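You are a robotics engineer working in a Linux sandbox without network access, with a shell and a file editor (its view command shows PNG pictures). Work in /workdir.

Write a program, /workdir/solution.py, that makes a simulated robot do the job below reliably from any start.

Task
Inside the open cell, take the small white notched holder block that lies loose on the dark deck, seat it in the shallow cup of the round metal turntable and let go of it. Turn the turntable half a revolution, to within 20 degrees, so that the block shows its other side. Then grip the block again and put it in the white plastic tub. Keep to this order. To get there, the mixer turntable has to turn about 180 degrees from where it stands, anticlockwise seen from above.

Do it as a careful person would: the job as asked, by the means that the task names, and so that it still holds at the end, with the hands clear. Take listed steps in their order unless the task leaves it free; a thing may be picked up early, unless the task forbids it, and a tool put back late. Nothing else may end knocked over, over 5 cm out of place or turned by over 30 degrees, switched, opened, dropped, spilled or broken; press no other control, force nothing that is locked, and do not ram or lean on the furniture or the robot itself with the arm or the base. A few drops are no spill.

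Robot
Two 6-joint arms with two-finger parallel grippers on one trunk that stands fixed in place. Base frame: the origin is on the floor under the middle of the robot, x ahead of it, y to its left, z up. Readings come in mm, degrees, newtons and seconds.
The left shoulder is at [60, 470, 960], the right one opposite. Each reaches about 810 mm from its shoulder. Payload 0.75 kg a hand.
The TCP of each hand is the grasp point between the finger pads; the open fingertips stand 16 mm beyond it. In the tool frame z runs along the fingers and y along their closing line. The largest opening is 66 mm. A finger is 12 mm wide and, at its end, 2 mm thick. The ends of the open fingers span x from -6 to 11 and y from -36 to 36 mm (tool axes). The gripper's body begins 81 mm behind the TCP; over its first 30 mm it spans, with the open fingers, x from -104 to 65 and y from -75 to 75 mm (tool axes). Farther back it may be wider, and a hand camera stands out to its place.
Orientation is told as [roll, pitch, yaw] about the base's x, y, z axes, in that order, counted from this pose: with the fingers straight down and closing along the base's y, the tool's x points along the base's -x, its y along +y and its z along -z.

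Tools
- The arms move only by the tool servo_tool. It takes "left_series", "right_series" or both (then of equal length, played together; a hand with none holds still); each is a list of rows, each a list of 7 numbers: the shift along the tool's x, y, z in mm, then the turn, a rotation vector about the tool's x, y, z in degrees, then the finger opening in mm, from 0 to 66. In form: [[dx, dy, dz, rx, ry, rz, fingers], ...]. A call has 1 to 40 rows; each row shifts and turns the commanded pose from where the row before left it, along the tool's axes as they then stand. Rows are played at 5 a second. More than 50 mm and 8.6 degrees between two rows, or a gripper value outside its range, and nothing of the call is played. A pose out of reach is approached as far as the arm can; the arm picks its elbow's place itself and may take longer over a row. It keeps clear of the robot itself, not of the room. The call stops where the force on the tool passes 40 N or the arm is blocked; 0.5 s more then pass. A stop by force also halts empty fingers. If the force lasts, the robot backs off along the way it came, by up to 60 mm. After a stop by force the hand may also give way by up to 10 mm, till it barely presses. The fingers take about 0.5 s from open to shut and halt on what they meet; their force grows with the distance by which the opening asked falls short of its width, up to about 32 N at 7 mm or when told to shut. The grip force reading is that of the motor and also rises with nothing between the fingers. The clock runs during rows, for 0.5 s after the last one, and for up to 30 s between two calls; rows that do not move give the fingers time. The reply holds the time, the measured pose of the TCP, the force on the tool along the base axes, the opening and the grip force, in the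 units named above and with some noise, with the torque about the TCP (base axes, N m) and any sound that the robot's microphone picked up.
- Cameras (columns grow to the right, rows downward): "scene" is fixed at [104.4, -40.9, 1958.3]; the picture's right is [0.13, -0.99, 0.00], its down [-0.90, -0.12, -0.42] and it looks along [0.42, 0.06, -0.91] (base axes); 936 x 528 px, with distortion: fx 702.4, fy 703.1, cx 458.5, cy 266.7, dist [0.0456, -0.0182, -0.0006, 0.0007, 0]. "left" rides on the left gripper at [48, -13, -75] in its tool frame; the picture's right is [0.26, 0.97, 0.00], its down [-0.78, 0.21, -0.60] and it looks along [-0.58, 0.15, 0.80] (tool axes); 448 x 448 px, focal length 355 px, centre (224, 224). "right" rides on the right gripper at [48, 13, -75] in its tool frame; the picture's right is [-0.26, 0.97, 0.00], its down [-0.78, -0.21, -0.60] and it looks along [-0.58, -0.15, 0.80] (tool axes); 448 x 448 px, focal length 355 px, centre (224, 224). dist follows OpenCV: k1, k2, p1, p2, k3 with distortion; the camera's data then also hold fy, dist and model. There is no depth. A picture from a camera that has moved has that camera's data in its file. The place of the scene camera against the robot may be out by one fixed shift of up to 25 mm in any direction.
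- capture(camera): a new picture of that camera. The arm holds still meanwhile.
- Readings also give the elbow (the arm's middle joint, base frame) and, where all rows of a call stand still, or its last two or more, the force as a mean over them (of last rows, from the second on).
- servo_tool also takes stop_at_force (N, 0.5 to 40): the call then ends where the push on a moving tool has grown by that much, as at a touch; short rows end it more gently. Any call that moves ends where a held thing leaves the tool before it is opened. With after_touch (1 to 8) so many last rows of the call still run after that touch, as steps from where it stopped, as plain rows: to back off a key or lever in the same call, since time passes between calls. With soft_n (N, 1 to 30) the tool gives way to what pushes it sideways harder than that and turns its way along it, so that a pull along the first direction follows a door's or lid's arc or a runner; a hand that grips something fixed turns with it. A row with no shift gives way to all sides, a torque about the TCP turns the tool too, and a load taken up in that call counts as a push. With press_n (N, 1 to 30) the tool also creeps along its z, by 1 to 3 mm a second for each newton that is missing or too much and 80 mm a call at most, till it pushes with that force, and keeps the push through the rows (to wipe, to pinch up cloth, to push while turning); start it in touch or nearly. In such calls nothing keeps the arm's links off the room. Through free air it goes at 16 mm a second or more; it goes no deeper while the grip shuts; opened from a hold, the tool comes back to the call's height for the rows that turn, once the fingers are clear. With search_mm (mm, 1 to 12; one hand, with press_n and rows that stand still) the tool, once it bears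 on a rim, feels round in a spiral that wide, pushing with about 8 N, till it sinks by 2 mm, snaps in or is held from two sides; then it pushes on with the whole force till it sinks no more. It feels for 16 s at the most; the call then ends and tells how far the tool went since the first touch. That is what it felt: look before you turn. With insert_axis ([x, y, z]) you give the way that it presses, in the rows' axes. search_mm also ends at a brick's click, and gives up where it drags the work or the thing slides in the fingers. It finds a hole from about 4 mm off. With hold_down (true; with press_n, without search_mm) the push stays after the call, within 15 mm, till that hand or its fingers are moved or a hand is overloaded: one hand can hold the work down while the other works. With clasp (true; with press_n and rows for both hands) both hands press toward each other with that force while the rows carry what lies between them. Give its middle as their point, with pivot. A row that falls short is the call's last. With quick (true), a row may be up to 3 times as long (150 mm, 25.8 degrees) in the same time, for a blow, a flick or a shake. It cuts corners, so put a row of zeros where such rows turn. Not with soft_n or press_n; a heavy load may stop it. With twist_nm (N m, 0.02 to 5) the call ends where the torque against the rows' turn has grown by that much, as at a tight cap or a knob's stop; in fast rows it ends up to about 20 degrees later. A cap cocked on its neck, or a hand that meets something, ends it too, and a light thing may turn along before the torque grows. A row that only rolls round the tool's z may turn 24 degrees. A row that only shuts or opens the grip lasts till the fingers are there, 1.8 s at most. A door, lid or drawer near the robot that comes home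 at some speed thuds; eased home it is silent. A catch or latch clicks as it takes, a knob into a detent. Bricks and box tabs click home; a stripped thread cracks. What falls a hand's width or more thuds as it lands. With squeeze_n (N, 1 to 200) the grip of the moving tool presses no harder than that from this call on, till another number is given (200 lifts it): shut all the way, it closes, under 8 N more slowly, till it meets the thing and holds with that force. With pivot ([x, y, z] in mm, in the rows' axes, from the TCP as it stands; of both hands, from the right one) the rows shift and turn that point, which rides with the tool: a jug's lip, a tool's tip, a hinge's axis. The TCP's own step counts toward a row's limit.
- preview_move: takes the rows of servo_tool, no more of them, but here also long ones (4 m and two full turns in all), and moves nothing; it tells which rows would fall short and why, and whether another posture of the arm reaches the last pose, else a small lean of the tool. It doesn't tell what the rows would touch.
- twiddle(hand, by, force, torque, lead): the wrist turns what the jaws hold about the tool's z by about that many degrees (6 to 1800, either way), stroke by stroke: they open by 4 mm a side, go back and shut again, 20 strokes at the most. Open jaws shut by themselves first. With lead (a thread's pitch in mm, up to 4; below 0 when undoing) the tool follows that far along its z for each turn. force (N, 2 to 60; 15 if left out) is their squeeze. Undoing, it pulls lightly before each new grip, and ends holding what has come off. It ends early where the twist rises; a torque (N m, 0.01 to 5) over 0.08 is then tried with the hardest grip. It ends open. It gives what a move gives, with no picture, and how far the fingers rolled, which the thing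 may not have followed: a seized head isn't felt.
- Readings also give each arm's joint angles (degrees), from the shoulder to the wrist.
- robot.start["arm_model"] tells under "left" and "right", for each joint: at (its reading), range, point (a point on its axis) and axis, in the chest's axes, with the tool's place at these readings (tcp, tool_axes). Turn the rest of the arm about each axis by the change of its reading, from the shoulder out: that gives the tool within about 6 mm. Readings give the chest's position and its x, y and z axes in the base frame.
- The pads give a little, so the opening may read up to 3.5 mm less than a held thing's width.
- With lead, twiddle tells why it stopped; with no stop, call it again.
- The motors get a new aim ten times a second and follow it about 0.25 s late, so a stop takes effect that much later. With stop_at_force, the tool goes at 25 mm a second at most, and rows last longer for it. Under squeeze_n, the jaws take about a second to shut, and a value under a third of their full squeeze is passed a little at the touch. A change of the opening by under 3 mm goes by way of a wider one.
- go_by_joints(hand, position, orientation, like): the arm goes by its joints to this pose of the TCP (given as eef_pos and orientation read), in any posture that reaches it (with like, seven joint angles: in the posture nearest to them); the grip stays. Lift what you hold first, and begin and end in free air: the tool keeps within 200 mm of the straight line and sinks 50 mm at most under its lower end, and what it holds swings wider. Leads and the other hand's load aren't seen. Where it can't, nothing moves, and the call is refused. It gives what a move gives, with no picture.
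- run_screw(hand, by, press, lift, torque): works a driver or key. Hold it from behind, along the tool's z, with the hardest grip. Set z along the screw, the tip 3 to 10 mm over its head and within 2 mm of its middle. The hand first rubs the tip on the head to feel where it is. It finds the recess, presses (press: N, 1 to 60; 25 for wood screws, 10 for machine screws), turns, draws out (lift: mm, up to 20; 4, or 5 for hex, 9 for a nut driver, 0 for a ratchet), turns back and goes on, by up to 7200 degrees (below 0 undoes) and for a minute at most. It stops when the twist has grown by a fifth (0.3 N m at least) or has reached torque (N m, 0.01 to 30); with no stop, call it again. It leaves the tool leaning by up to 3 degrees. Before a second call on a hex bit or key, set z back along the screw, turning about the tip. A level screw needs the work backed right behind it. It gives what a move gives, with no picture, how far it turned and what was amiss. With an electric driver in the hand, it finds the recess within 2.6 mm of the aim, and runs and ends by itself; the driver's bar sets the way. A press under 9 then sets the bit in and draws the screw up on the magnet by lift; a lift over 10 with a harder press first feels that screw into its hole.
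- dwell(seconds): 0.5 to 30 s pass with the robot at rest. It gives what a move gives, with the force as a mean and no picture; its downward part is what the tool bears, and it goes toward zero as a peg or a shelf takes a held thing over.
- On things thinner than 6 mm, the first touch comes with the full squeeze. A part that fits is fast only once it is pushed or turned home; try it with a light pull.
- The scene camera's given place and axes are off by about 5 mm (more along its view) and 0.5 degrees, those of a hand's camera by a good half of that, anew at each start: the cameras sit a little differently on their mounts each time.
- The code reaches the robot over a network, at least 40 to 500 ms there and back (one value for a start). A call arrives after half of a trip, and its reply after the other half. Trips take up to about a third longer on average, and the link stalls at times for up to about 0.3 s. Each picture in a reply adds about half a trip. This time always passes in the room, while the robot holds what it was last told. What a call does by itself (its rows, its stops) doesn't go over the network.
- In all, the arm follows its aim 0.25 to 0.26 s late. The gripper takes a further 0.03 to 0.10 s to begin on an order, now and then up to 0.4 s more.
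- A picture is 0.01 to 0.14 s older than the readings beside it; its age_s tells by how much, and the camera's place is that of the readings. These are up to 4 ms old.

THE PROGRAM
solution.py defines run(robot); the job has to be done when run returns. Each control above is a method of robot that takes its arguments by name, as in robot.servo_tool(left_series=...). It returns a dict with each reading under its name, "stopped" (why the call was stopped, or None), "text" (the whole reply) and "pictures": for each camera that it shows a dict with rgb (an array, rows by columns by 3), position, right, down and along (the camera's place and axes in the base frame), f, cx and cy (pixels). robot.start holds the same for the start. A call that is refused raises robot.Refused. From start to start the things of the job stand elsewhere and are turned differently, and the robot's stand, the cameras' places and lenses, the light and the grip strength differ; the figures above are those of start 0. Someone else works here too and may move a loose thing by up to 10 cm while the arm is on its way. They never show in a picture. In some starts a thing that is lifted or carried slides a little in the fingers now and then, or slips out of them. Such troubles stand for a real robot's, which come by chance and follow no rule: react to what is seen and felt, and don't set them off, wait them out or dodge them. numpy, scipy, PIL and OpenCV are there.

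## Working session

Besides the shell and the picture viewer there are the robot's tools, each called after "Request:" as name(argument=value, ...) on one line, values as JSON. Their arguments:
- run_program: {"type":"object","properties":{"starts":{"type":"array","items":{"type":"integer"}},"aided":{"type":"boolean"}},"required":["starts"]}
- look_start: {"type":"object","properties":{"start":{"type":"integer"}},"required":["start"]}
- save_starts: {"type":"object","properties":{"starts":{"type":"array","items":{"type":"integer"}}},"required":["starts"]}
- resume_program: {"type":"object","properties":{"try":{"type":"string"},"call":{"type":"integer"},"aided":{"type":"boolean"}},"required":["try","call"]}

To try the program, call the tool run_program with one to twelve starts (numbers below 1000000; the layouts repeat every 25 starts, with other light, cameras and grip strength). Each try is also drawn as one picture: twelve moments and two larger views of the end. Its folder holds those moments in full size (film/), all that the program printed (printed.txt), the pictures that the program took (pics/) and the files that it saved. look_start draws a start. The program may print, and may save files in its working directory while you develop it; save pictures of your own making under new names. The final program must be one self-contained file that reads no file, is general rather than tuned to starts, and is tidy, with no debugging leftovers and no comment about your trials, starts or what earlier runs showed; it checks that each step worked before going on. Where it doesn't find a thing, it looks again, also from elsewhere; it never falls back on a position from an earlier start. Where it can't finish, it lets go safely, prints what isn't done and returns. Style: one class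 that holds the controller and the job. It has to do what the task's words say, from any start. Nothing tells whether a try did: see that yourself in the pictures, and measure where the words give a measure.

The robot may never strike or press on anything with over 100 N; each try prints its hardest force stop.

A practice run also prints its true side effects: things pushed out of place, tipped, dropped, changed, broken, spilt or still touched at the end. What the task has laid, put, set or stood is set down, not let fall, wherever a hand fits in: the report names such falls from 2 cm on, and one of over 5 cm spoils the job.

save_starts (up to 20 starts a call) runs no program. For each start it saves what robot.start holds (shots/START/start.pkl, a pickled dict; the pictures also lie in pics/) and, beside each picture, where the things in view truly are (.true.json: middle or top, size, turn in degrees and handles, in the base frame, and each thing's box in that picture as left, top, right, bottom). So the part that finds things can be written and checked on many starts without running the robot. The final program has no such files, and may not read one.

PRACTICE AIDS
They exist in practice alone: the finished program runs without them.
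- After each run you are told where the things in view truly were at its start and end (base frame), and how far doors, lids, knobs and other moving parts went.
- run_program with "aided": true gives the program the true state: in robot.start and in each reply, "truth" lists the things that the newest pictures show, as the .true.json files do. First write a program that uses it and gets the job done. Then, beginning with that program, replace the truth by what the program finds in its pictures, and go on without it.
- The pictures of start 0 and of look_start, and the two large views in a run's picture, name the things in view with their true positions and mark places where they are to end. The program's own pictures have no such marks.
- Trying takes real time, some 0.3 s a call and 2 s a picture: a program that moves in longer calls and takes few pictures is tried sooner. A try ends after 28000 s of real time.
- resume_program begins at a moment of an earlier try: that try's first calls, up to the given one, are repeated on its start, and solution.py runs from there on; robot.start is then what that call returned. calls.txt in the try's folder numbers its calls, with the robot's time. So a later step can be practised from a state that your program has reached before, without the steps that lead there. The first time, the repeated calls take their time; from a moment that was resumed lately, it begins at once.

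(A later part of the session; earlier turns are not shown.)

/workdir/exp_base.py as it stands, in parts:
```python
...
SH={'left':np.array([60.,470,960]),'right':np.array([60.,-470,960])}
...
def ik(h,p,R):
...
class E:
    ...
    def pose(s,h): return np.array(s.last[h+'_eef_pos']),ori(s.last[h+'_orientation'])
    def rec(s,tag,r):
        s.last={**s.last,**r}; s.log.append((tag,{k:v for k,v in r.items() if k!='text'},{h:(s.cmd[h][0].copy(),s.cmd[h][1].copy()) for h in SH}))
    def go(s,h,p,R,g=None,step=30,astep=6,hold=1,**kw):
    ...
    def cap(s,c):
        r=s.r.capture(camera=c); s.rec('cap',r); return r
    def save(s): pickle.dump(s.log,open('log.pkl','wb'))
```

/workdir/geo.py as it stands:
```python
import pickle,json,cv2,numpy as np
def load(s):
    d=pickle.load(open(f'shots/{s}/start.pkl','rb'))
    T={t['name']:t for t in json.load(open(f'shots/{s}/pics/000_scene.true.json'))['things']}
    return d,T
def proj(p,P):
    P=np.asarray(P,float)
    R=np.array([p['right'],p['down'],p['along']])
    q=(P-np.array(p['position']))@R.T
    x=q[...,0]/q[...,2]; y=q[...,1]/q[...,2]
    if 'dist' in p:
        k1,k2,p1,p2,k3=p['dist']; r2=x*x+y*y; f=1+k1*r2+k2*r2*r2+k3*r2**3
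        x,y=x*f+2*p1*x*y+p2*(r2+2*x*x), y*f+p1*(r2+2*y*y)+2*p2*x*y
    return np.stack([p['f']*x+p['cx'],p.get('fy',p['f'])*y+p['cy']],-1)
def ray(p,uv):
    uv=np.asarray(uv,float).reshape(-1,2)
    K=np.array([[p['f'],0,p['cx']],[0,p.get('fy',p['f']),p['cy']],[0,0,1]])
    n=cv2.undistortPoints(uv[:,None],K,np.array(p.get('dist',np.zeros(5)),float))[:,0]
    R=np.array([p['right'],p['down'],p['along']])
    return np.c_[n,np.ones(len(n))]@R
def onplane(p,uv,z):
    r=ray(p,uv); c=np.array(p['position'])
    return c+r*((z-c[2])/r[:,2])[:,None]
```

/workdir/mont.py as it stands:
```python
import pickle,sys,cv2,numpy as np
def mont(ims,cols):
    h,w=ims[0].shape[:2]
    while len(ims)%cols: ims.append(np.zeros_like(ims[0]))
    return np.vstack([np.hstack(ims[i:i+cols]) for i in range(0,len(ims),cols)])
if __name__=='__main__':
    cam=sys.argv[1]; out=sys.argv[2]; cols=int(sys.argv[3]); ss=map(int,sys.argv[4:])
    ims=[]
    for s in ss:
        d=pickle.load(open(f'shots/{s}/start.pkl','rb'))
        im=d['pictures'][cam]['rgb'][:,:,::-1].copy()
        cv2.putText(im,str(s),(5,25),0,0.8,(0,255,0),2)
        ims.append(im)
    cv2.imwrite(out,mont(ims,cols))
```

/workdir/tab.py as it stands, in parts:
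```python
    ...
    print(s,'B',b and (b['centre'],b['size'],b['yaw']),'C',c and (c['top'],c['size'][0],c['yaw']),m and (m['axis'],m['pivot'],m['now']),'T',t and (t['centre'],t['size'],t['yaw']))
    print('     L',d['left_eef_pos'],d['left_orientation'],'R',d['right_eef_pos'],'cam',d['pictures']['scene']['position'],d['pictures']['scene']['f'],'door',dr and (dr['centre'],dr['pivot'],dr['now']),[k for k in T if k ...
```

View /workdir/v/a.png

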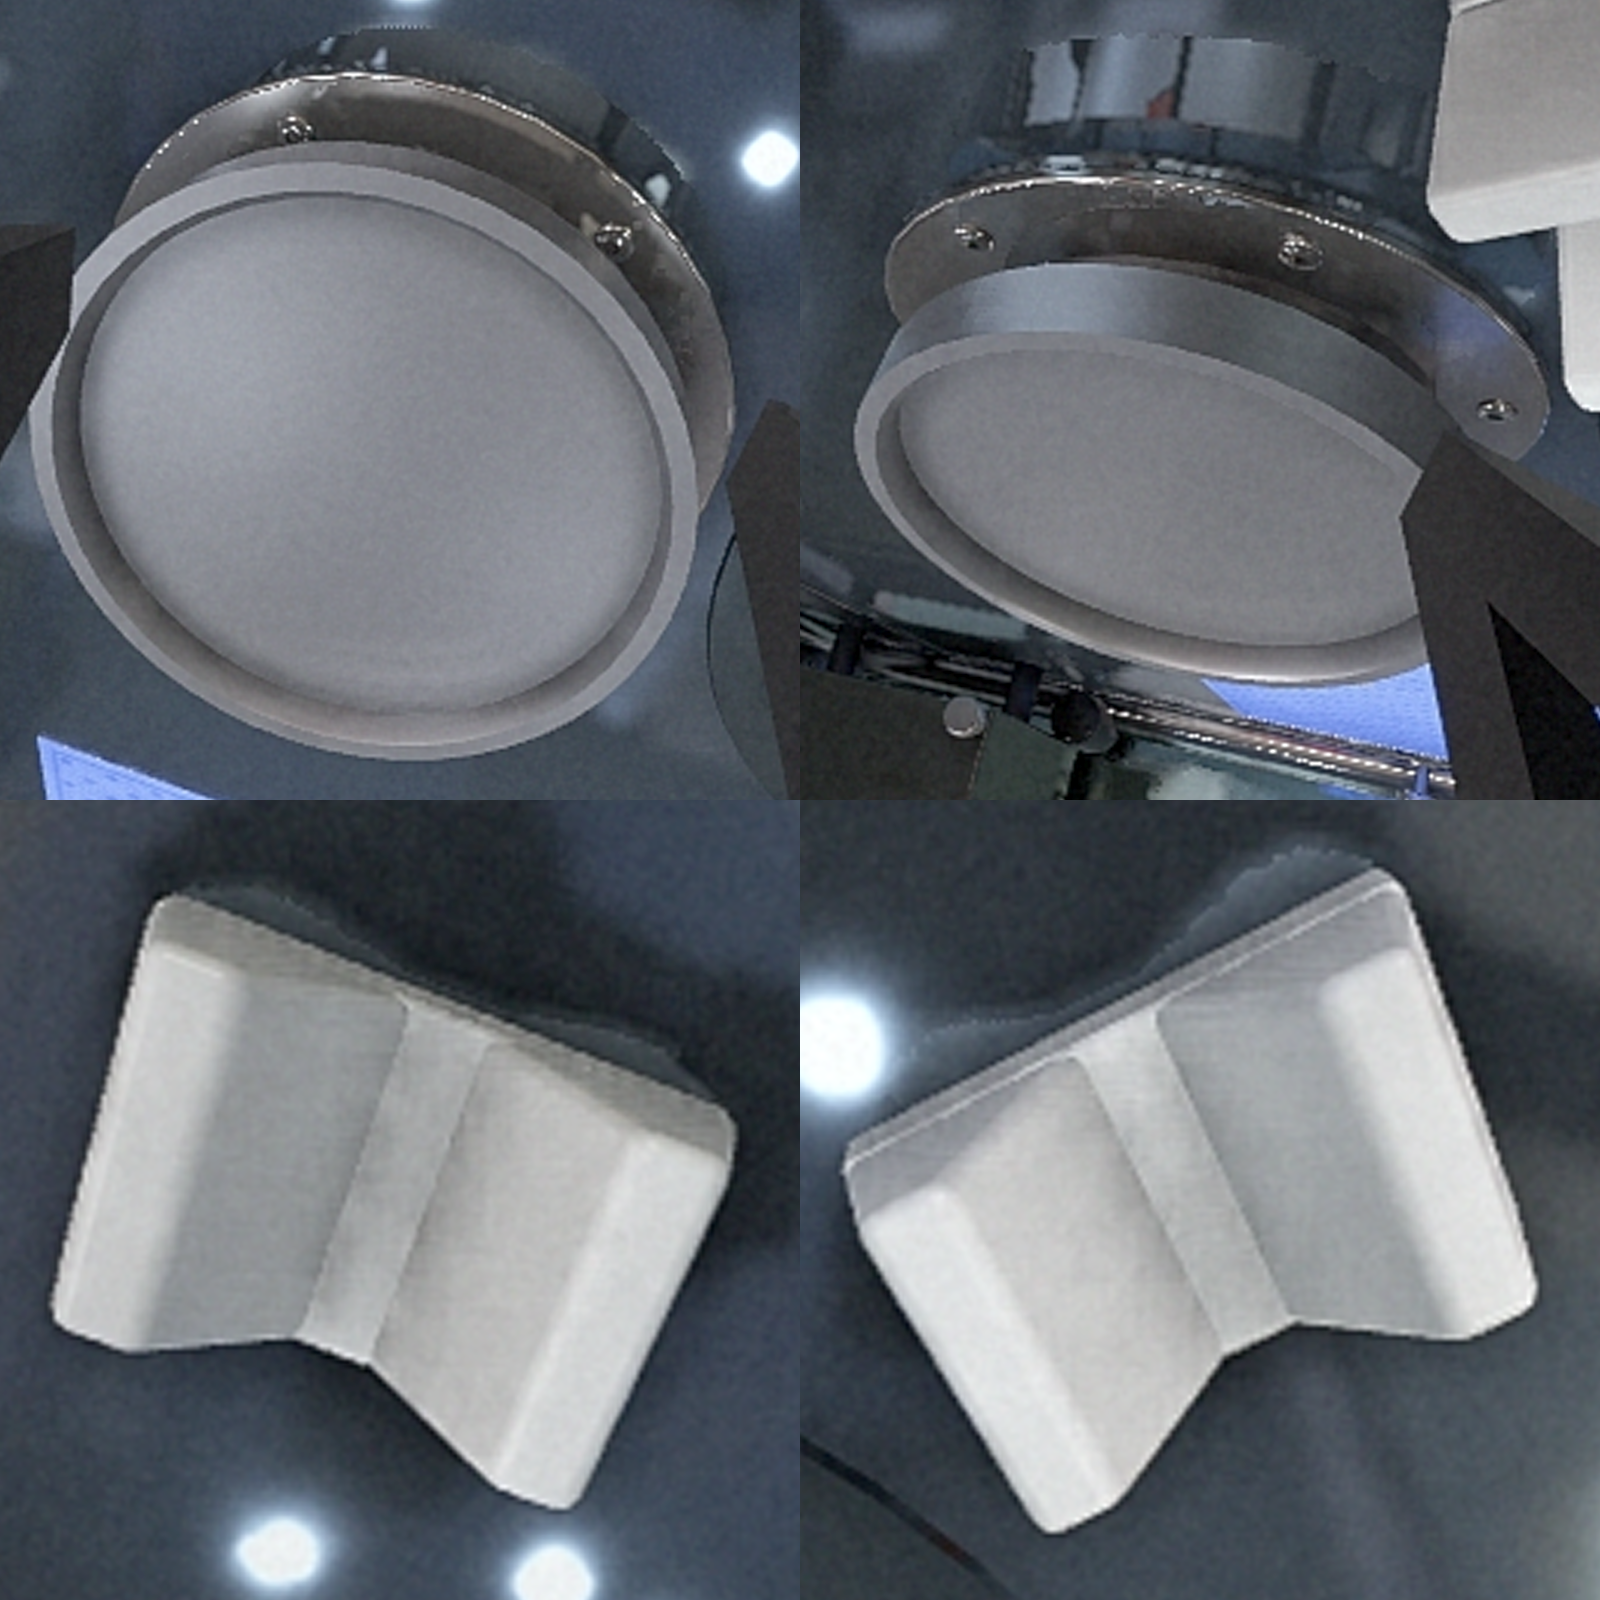

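```bash
cd /workdir; cat > cal.py <<'E'
from geo import *
from scipy.spatial.transform import Rotation as Rot
from scipy.optimize import least_squares
def rv(v): return Rot.from_rotvec(np.asarray(v,float),degrees=True).as_matrix()
def log(R): return Rot.from_matrix(R).as_rotvec(degrees=True)
AX=np.array([-0.23,0.03,0.97]); AX/=np.linalg.norm(AX)
def basis(ax):
    a=np.cross([0,1,0],ax); a/=np.linalg.norm(a); return np.array([a,np.cross(ax,a),ax]).T
def circ(c,B,r,h,a): return c+(np.stack([r*np.cos(a),r*np.sin(a),h+0*a],-1))@B.T
def camR(p):
    U,_,V=np.linalg.svd(np.array([p['right'],p['down'],p['along']],float).T); return U@V
CAM={'left':np.array([48,-13,-75.]),'right':np.array([48,13,-75.])}
def toolof(p,h):
    s=1 if h=='left' else -1
    al=-CAM[h]; al=np.array([-0.5735,0.1553*s,0.8043]); ri=np.array([0.2614*s,0.9652,0]); al/=np.linalg.norm(al); ri-=al*(ri@al); ri/=np.linalg.norm(ri)
    Rc=np.array([ri,np.cross(al,ri),al]).T
    R=camR(p)@Rc.T; return np.array(p['position'])-R@CAM[h],R
def moved(p,x,piv):
    D=rv(x[3:6]); R=D@camR(p); q=dict(p); q['position']=piv+x[:3]+D@(np.array(p['position'])-piv); q['right'],q['down'],q['along']=R.T; return q
def measure(g,uv,n,rng,pol,mask=None):
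    t=np.arange(-rng-1,rng+1.01,0.5); tn=np.c_[-n[:,1],n[:,0]]
    prof=0
    for o in (-1.5,0,1.5):
        P=(uv[:,None]+o*tn[:,None]+n[:,None]*t[None,:,None]).astype(np.float32)
        prof=prof+cv2.remap(g,P[...,0],P[...,1],cv2.INTER_LINEAR,borderValue=np.nan)/3
    d=(prof[:,2:]-prof[:,:-2]); t=t[1:-1]
    d=np.where(pol[:,None]==0,np.abs(d),d*pol[:,None]); ok=np.isfinite(d).all(1); d=np.nan_to_num(d)
    k=np.argmax((d*np.exp(-0.5*(t/rng)**2))[:,1:-1],1)+1; i=np.arange(len(k))
    a,b,c=d[i,k-1],d[i,k],d[i,k+1]; ok&=(b>=a)&(b>=c)&(b>3)
    return t[k]+0.25*(a-c)/np.minimum(a-2*b+c,-1e-6),ok,b
def gray(p,h=None):
    g=cv2.GaussianBlur(p['rgb'].astype(np.float32).mean(2),(0,0),0.7)
    if h:
        m=np.zeros(g.shape,np.uint8)
        for poly in ([(0,105),(114,103),(112,150),(0,380)],[(338,160),(448,205),(448,448),(365,448),(318,200)]):
            poly=np.array(poly)
            if h=='right': poly[:,0]=448-poly[:,0]
            cv2.fillPoly(m,[poly],1)
        g[m>0]=np.nan
    return g
E
cat > cal1.py <<'E'
from cal import *
from mont import mont
import sys
def model(p,cup,sh,full):
    Ro,Ri,Ht,Hf,Hb,mx,my0,my1,ax,ay=sh; B=rv([ax,ay,0])@basis(AX)
    a=np.arange(0,2*np.pi,0.06); P=[];Q=[];pol=[];ids=[]
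    def add(A,Bq,po,k): P.append(A);Q.append(Bq);pol.append(np.full(len(A),po));ids.append(np.full(len(A),k))
    add(circ(cup,B,Ro,Ht,a),circ(cup,B,Ro,Ht,a+.01),-1,0)
    if full:
        add(circ(cup,B,Ri,Ht,a),circ(cup,B,Ri,Ht,a+.01),0,1)
        add(circ(cup,B,Ri,Hf,a),circ(cup,B,Ri,Hf,a+.01),0,2)
        add(circ(cup,B,Ro,Hb,a),circ(cup,B,Ro,Hb,a+.01),-1,3)
    c=np.r_[cup[:2],900]; t=np.linspace(0,1,50)[:,None]
    for A,Bq in (([mx,my1,0],[mx,my0,0]),([mx,my0,0],[mx+300,my0,0]),([mx+300,my1,0],[mx,my1,0])):
        A=c+A;Bq=c+Bq; add(A+t*(Bq-A),A+(t+.002)*(Bq-A),-1,4)
    return np.vstack(P),np.vstack(Q),np.concatenate(pol),np.concatenate(ids),B
def samples(p,cup,sh,full):
    P,Q,pol,ids,B=model(p,cup,sh,full); uv=proj(p,P); t=proj(p,Q)-uv; t/=np.linalg.norm(t,axis=1)[:,None]
    n=np.c_[-t[:,1],t[:,0]]
    v=np.array(p['position'])-P; rad=(P-cup)@B; rad[:,2]=0; rad=rad/np.linalg.norm(rad,axis=1)[:,None]@B.T
    cs=(rad*v).sum(1)/np.linalg.norm(v,axis=1)
    vis=np.where(ids==2,cs<-0.25,np.where(ids==3,cs>0.25,True))&((-v)@np.array(p['along'])>20)
    return uv,n,pol,ids,vis
def coarse(p,piv,cup,sh,g):
    gb=cv2.GaussianBlur(p['rgb'].astype(np.float32).mean(2),(0,0),2.5); gb[np.isnan(g)]=np.nan
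    gx=np.nan_to_num(cv2.Sobel(gb,cv2.CV_32F,1,0))/8; gy=np.nan_to_num(cv2.Sobel(gb,cv2.CV_32F,0,1))/8
    best=(-1e9,)
    R=camR(p)
    for rz in np.arange(-6,6.1,2):
      for dz in (-10,0,10):
        x=np.r_[R[:,2]*dz,R[:,2]*rz]; q=moved(p,x,np.array(p['position'])); uv,n,pol,ids,vis=samples(q,cup,sh,0)
        uv,n,pol=uv[vis],n[vis],pol[vis]
        S=np.stack(np.meshgrid(np.arange(-50,51,2.),np.arange(-50,51,2.)),-1).reshape(-1,1,2)
        U=(uv[None]+S).astype(np.float32)
        d=(cv2.remap(gx,U[...,0],U[...,1],1)*n[:,0]+cv2.remap(gy,U[...,0],U[...,1],1)*n[:,1])*pol
        sc=np.clip(d,-5,5).sum(1); k=sc.argmax()
        if sc[k]>best[0]: best=(sc[k],x,S[k,0])
    _,x,s=best; w=x[3:]+np.degrees(R[:,0]*s[1]-R[:,1]*s[0])/400
    q=moved(p,np.r_[x[:3],w],np.array(p['position']))
    return np.r_[q['position']-(piv+rv(w)@(np.array(p['position'])-piv)),w]
def fit(p,piv,cup,sh,g,x,rngs=(10,7,4,2.5,2),full=0):
    for rng in rngs:
        uv,n,pol,ids,vis=samples(moved(p,x,piv),cup,sh,full and rng<3); t,ok,b=measure(g,uv,n,rng,pol); ok&=vis
        tgt=uv+n*t[:,None]; P=model(p,cup,sh,full and rng<3)[0]
        f=lambda x:np.r_[((proj(moved(p,x,piv),P[ok])-tgt[ok])*n[ok]).sum(1),x[:3]/30,x[3:]/10]
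        r=least_squares(f,x,loss='soft_l1',f_scale=0.4); x=r.x
    return x,(ok,tgt,n,ids),np.median(np.abs(r.fun))
if __name__=='__main__':
    sh=np.array([68,62,10,0,-6,238,-112,433,0,0.])
    items=[]
    L=pickle.load(open('runs/003_start0/log.pkl','rb'))
    for i in (3,5,7,9,11,13,15): items.append((f'r{i}',L[i][1]['pictures']['left'],np.array([592,134,936.]),L[i-1][1]['left_joint angles']))
    for s in range(0,20):
        d,T=load(s); items.append((f's{s}',d['pictures']['left'],np.array(T['mixer cup']['top']),d['left_joint angles']))
    X=[];ims=[]
    for nm,p,cup,q in items:
        g=gray(p,'left'); piv,Rt=toolof(p,'left'); x=coarse(p,piv,cup,sh,g); x,m,e=fit(p,piv,cup,sh,g,x); X.append(x)
        print(nm,x.round(1),'tool',(Rt.T@x[3:]).round(1),round(e,2),m[0].sum(),q)
        im=p['rgb'][:,:,::-1].copy(); uv,n,pol,ids,vis=samples(moved(p,x,piv),cup,sh,1)
        for u in uv[vis]:
            if 0<=u[0]<447 and 0<=u[1]<447: im[int(u[1]+.5),int(u[0]+.5)]=(0,0,255)
        ims.append(im)
    cv2.imwrite('v/a.png',cv2.resize(mont([ims[k] for k in (2,5,6,7)],2),None,fx=1.5,fy=1.5))
    pickle.dump((items,X),open('cal1.pkl','wb'))
E
time python3 cal1.py
```

```text
r3 [ 3.7 10.5  0.4  0.7  4.  -4. ] tool [-0.5  4.1  3.9] 0.07 184 [42.9, 32.5, 0.0, 24.3, 0.2, 121.2, 42.8]
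r5 [ 2.   8.5  0.7  0.2  4.  -2.7] tool [0.2 4.3 2.2] 0.09 177 [38.6, 25.5, 0.0, 53.4, -0.1, 89.5, 38.8]
r7 [ 2.5  8.4 -1.3  0.5  3.8 -2. ] tool [0.  4.2 1.1] 0.11 157 [36.8, 22.3, 0.0, 68.1, -0.4, 67.8, 37.1]
r9 [ 2.6  5.9 -0.6  0.4  3.6 -1.9] tool [2.8 2.7 1.1] 0.12 136 [34.1, 18.7, 0.0, 73.8, -0.1, 65.8, -10.8]
r11 [ 2.   8.4 -2.1  0.9  3.8 -1.7] tool [-3.3  2.6  1. ] 0.09 100 [39.2, 24.3, 0.0, 62.1, -0.7, 70.3, 84.1]
r13 [-6.5  9.5  4.   0.5  3.9 -1.7] tool [-0.1  4.2  0.8] 0.31 116 [35.6, 24.4, 0.0, 67.3, -0.2, 64.6, 35.7]
r15 [ 0.4 -1.3 -3.5  0.8  2.9  6.7] tool [-4.5  2.4 -5.3] 0.17 76 [39.2, 3.2, 0.0, 112.5, -8.9, 17.7, 17.0]
s0 [ 3.7 10.   2.9  0.6  4.2 -3.5] tool [-0.6  4.1  3.6] 0.12 170 [49.6, 8.3, 0.0, 56.8, 0.1, 115.6, 49.5]
s1 [ 5.3  5.  -2.6  2.2  2.5 -0.7] tool [-2.1  2.5  0.7] 0.1 159 [36.8, -6.0, 0.0, 74.3, 0.1, 112.2, 36.7]
s2 [ 0.3 -5.   2.2 -1.6  0.1  1.8] tool [ 1.6  0.2 -1.8] 0.21 199 [49.2, 6.9, 0.0, 53.3, 0.0, 120.4, 49.1]
s3 [ 2.9 -4.3  1.6 -1.1 -1.9 -0.5] tool [ 1.1 -1.9  0.5] 0.23 219 [48.8, -0.2, 0.0, 63.0, -0.1, 117.8, 48.7]
s4 [-0.5 -5.8  2.5 -2.4  0.2 -0. ] tool [2.4 0.2 0. ] 0.11 179 [48.8, -2.4, 0.0, 70.3, -0.1, 112.7, 48.8]
s5 [-0.6 -3.2 -2.3 -3.2 -0.8  6.2] tool [ 3.2 -0.7 -6.2] 0.06 128 [36.6, -6.9, 0.0, 75.3, 0.0, 112.1, 36.5]
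s6 [2.4 4.9 1.  2.  0.6 0.9] tool [-2.   0.6 -0.9] 0.2 210 [49.1, 2.9, 0.0, 63.8, 0.0, 113.9, 49.0]
s7 [ 4.9  8.3  0.5  0.7  3.8 -5.9] tool [-0.7  3.8  6. ] 0.06 171 [59.5, 11.4, 0.0, 52.6, 0.1, 116.8, 59.4]
s8 [ 4.8 -6.3 -9.1 -0.2 -1.2 -0.6] tool [ 0.2 -1.2  0.6] 0.09 211 [48.8, -2.7, 0.0, 70.5, 0.1, 112.6, 48.8]
s9 [ 1.5  8.4  6.2 -0.   3.3 -5.3] tool [0.  3.3 5.3] 0.09 180 [49.8, 10.8, 0.0, 53.3, 0.0, 116.5, 49.8]
s10 [-0.7  3.3  6.8  0.1  2.9  1.9] tool [-0.1  3.  -1.9] 0.11 163 [49.2, 3.5, 0.0, 63.1, 0.1, 114.0, 49.0]
s11 [-5.3 -4.5  1.1 -3.8  2.  -2.2] tool [3.8 2.  2.3] 0.05 185 [49.2, 4.4, 0.0, 61.8, 0.0, 114.3, 49.1]
s12 [ 6.7 -7.6 -2.2  1.5 -4.5 -0.9] tool [-1.5 -4.5  0.9] 0.11 165 [49.3, 6.1, 0.0, 59.7, 0.1, 114.8, 49.3]
s13 [ 7.8 -2.7  0.1  2.8 -0.8 -4.4] tool [-2.8 -0.8  4.4] 0.17 209 [48.9, 1.0, 0.0, 66.2, 0.0, 113.4, 48.9]
s14 [-2.5 -8.4  5.3 -2.  -0.4 -0. ] tool [ 2.  -0.4  0. ] 0.2 205 [49.6, 8.1, 0.0, 57.1, 0.0, 115.5, 49.5]
s15 [ 5.4  0.2  0.9  2.7 -1.7 -2. ] tool [-2.7 -1.7  2. ] 0.1 182 [37.1, -3.9, 0.0, 72.0, -0.1, 112.5, 37.0]
s16 [-4.2  2.1  6.5 -2.9  4.2 -4. ] tool [2.9 4.2 4. ] 0.06 184 [35.9, -11.3, 0.0, 79.8, 0.2, 111.9, 35.9]
s17 [-2.  -1.6  5.  -0.4 -0.3  2.6] tool [ 0.4 -0.3 -2.6] 0.06 137 [49.1, 4.0, 0.0, 62.6, 0.1, 114.1, 49.1]
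s18 [-1.8 -4.6 -1.2 -1.1 -1.6 -0.4] tool [ 1.1 -1.6  0.3] 0.26 200 [49.3, 6.5, 0.0, 59.2, 0.0, 115.0, 49.3]
s19 [-6.5 -1.1  2.8 -2.2  2.   0.3] tool [ 2.3  2.  -0.2] 0.16 205 [48.9, -1.1, 0.0, 68.8, 0.0, 112.9, 48.8]
real	0m15.223s
user	0m17.133s
sys	0m0.745s
```

View /workdir/v/a.png

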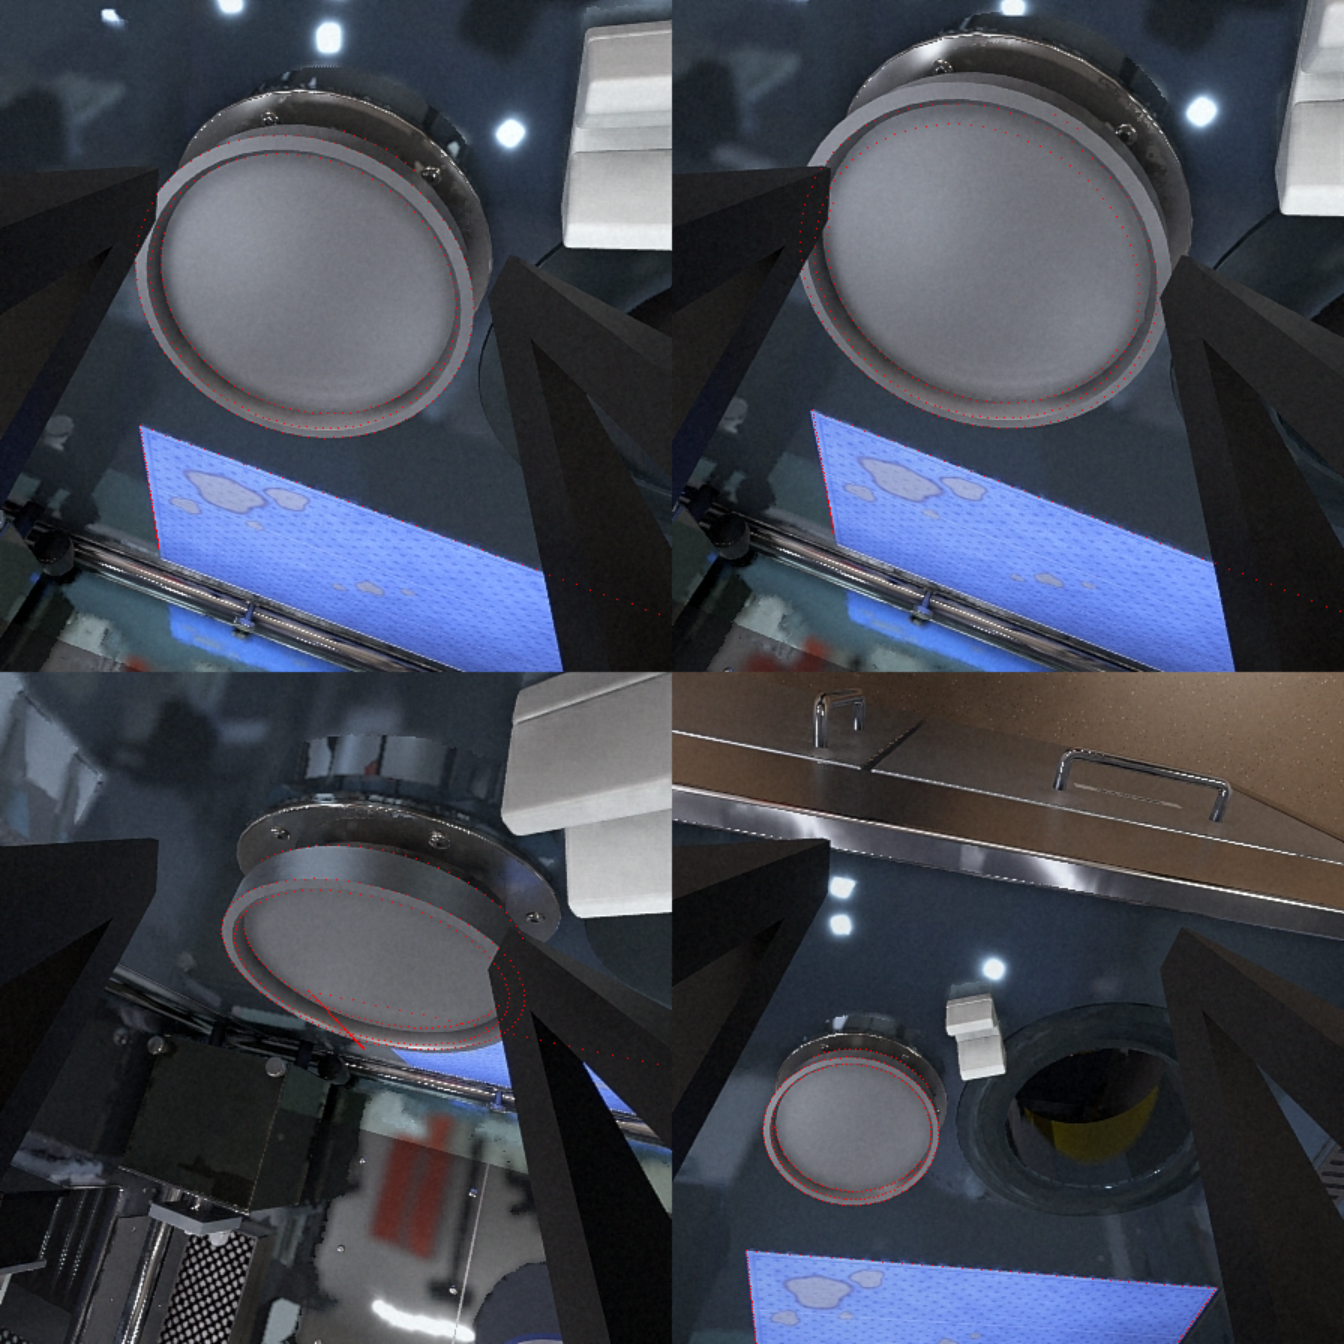

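```bash
cd /workdir
python3 - <<'E'
from geo import *
from mont import mont
ims=[]
for s,c,h in ((15,None,0),(16,None,0),(21,None,0),(28,None,0),(33,None,0),(32,None,0)):
    d,T=load(s); p=d['pictures']['scene']; cx,cy=proj(p,np.array(d['right_eef_pos'])+[30,60,120]); h=170; k=260/h
    im=cv2.warpAffine(p['rgb'][:,:,::-1],np.array([[k,0,260-k*cx],[0,k,260-k*cy]]),(520,520),flags=cv2.INTER_CUBIC)
    im=(255*(im/255.)**0.7).astype(np.uint8); cv2.putText(im,str(s),(5,25),0,0.8,(0,255,0),2); ims.append(im)
cv2.imwrite('v/a.png',mont(ims,3))
E
```

```text
(no output)
```

View /workdir/v/a.png

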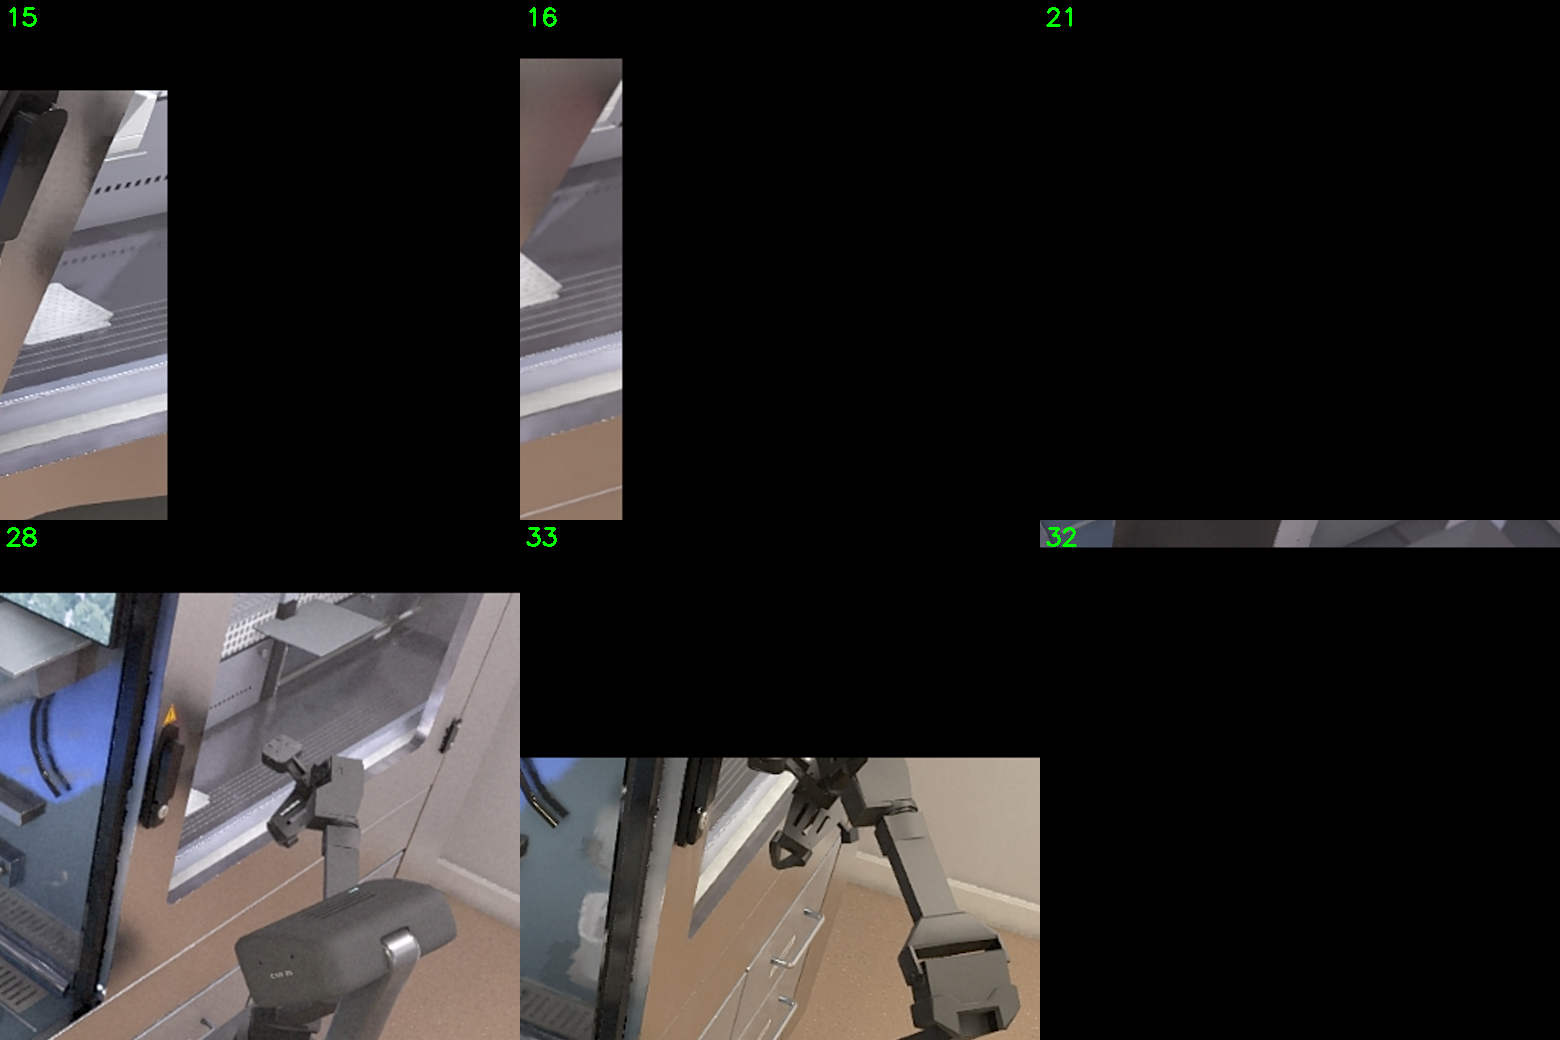

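```bash
cd /workdir
cat >> exp_base.py <<'E'
def fk(h,q):
    sg=-1 if h=='left' else 1
    a=sg*q[0]; Z=rv([0,0,a]); U=Z@rv([0,q[1],0]); F=Z@rv([0,q[1]+q[2],0])
    R=F@rv([0,0,sg*q[3]])@rv([0,q[4],0])@rv([0,0,sg*q[5]])
    return SH[h]+U@[60,0,300]+F@[0,0,300]+199.7*R[:,2],R
def gq(e,h,q1,g=None,step=20,astep=7,hold=2,quiet=True):
    if g is not None: e.g[h]=g
    for k in range(4):
        q0=ik(h,*e.cmd[h]); d=np.asarray(q1)-q0
        P=[fk(h,q0+d*t) for t in np.linspace(0,1,21)]
        n=int(np.ceil(20*max(max(np.linalg.norm(b[0]-a[0])/step,np.linalg.norm(log(a[1].T@b[1]))/astep) for a,b in zip(P,P[1:]))))
        P=[e.cmd[h]]+[fk(h,q0+d*t) for t in np.linspace(0,1,max(n,1)+1)[1:]]
        rows=[[*map(float,a[1].T@(b[0]-a[0])),*map(float,log(a[1].T@b[1])),e.g[h]] for a,b in zip(P,P[1:])]+[[0,0,0,0,0,0,e.g[h]]]*hold
        e.cmd[h]=P[-1]
        for i in range(0,len(rows),40):
            r=e.r.servo_tool(**{h+'_series':rows[i:i+40]})
            if r['stopped']: break
        e.rec('go',r)
        qm=ik(h,*e.pose(h))
        if not quiet or r['stopped']: print(h,'t',r['t'],'q',qm.round(1),'dq',(qm-q1).round(1),'F',np.round(r[h+'_wrist_force']),(r['stopped'] or '')[:300])
        if not r['stopped']: return r
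        e.cmd[h]=e.pose(h); step=step/2
E
cat > exp3.py <<'E'
def lookpose(h,tgt,dist,elev,az,roll):
    s=1 if h=='left' else -1
    al=np.array([-0.5735,0.1553*s,0.8043]); ri=np.array([0.2614*s,0.9652,0]); al/=np.linalg.norm(al); ri-=al*(ri@al); ri/=np.linalg.norm(ri)
    Rc=np.array([ri,np.cross(al,ri),al]).T
    a=rv([0,0,az])@np.array([np.cos(np.radians(elev)),0,-np.sin(np.radians(elev))]); r=rv([0,0,az])@np.array([0,1.,0])
    C=np.array([r,np.cross(a,r),a]).T@rv([0,0,roll]); R=C@Rc.T
    return tgt-a*dist-R@np.array([48,-13*s,-75]),R
def run(robot):
    e=E(robot); rng=np.random.default_rng(1)
    T={t['name']:t for t in robot.start['truth']}
    cup=np.array(T['mixer cup']['top']); b=np.array(T['large syringe holder']['centre']); tub=np.array(T['plastic tub']['centre'])
    e.rec('start',robot.start)
    def views(h,tgt,n,azs,dists,zmin,amin=-999):
        Q=[]
        for i in range(20000):
            p,R=lookpose(h,tgt+np.r_[rng.normal(0,15,2),0],rng.uniform(*dists),rng.uniform(35,75),rng.uniform(*azs),rng.uniform(-40,40)); q=ik(h,p,R)
            if p[2]>zmin and 50<q[2]<150 and 25<q[4]<120 and abs(q[3])<50 and abs(q[5])<160 and q[0]>amin and p[0]>cup[0]-260: Q.append(q)
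            if len(Q)==n: break
        Q.sort(key=lambda q:q[5])
        for q in Q: gq(e,h,q); e.cap(h)
    h='left'
    views(h,cup+[15,0,0],12,(-60,40),(190,330),1020)
    views(h,b,3,(-100,40),(170,260),1010)
    for g in (45,25,8,0): gq(e,h,ik(h,*e.cmd[h]),g=g,hold=4); e.cap(h)
    e.g[h]=66
    az=np.degrees(np.arctan2(cup[1]-470,cup[0]-60))
    for q4 in (60,45,35,25,18,25,35,45,60):
        gq(e,h,[-az,79-(q4-11.3)/2-11.3,q4,0,135-(79+(q4-11.3)/2),0],step=8,quiet=False); e.cap(h)
    gq(e,h,[10,-10,85,0,100,10])
    h='right'; p,R=e.cmd[h]
    e.go(h,p-[110,0,0],R,step=20)
    gq(e,h,[-60,-46,110,0,116,0]); gq(e,h,[55,-46,110,0,116,0]); e.cap('scene'); gq(e,h,[55,-10,75,0,110,30]); e.cap('right')
    views(h,cup,6,(0,70),(230,380),1060,45)
    views(h,tub+[0,0,30],4,(-40,40),(220,300),1070,40)
    e.cap('scene')
    e.save()
E
cat exp_base.py exp3.py > solution.py; python3 -c "
exec(open('solution.py').read())
print(fk('left',[49.59, 8.32, 56.82, 0.09, 115.61, 49.48]),fk('right',[-45.74, -19.28, 90.79, 0.0, 108.9, -45.66]),ik('left',*fk('left',[49.59, 8.32, 56.82, 30, 115.61, 49.48])))"
```

```text
(array([ 301.1720715 ,  186.28760208, 1174.59855833]), array([[-0.9999508 ,  0.00263271, -0.00956421],
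       [ 0.00254617,  0.99995582,  0.00904887],
       [ 0.00958761,  0.00902407, -0.99991332]])) (array([ 227.96326345, -642.35891736, 1158.43282932]), array([[-0.99998654,  0.00140904, -0.00499414],
       [ 0.00138345,  0.99998591,  0.00512483],
       [ 0.00500129,  0.00511786, -0.9999744 ]])) [ 49.59   8.32  56.82  30.   115.61  49.48]
```

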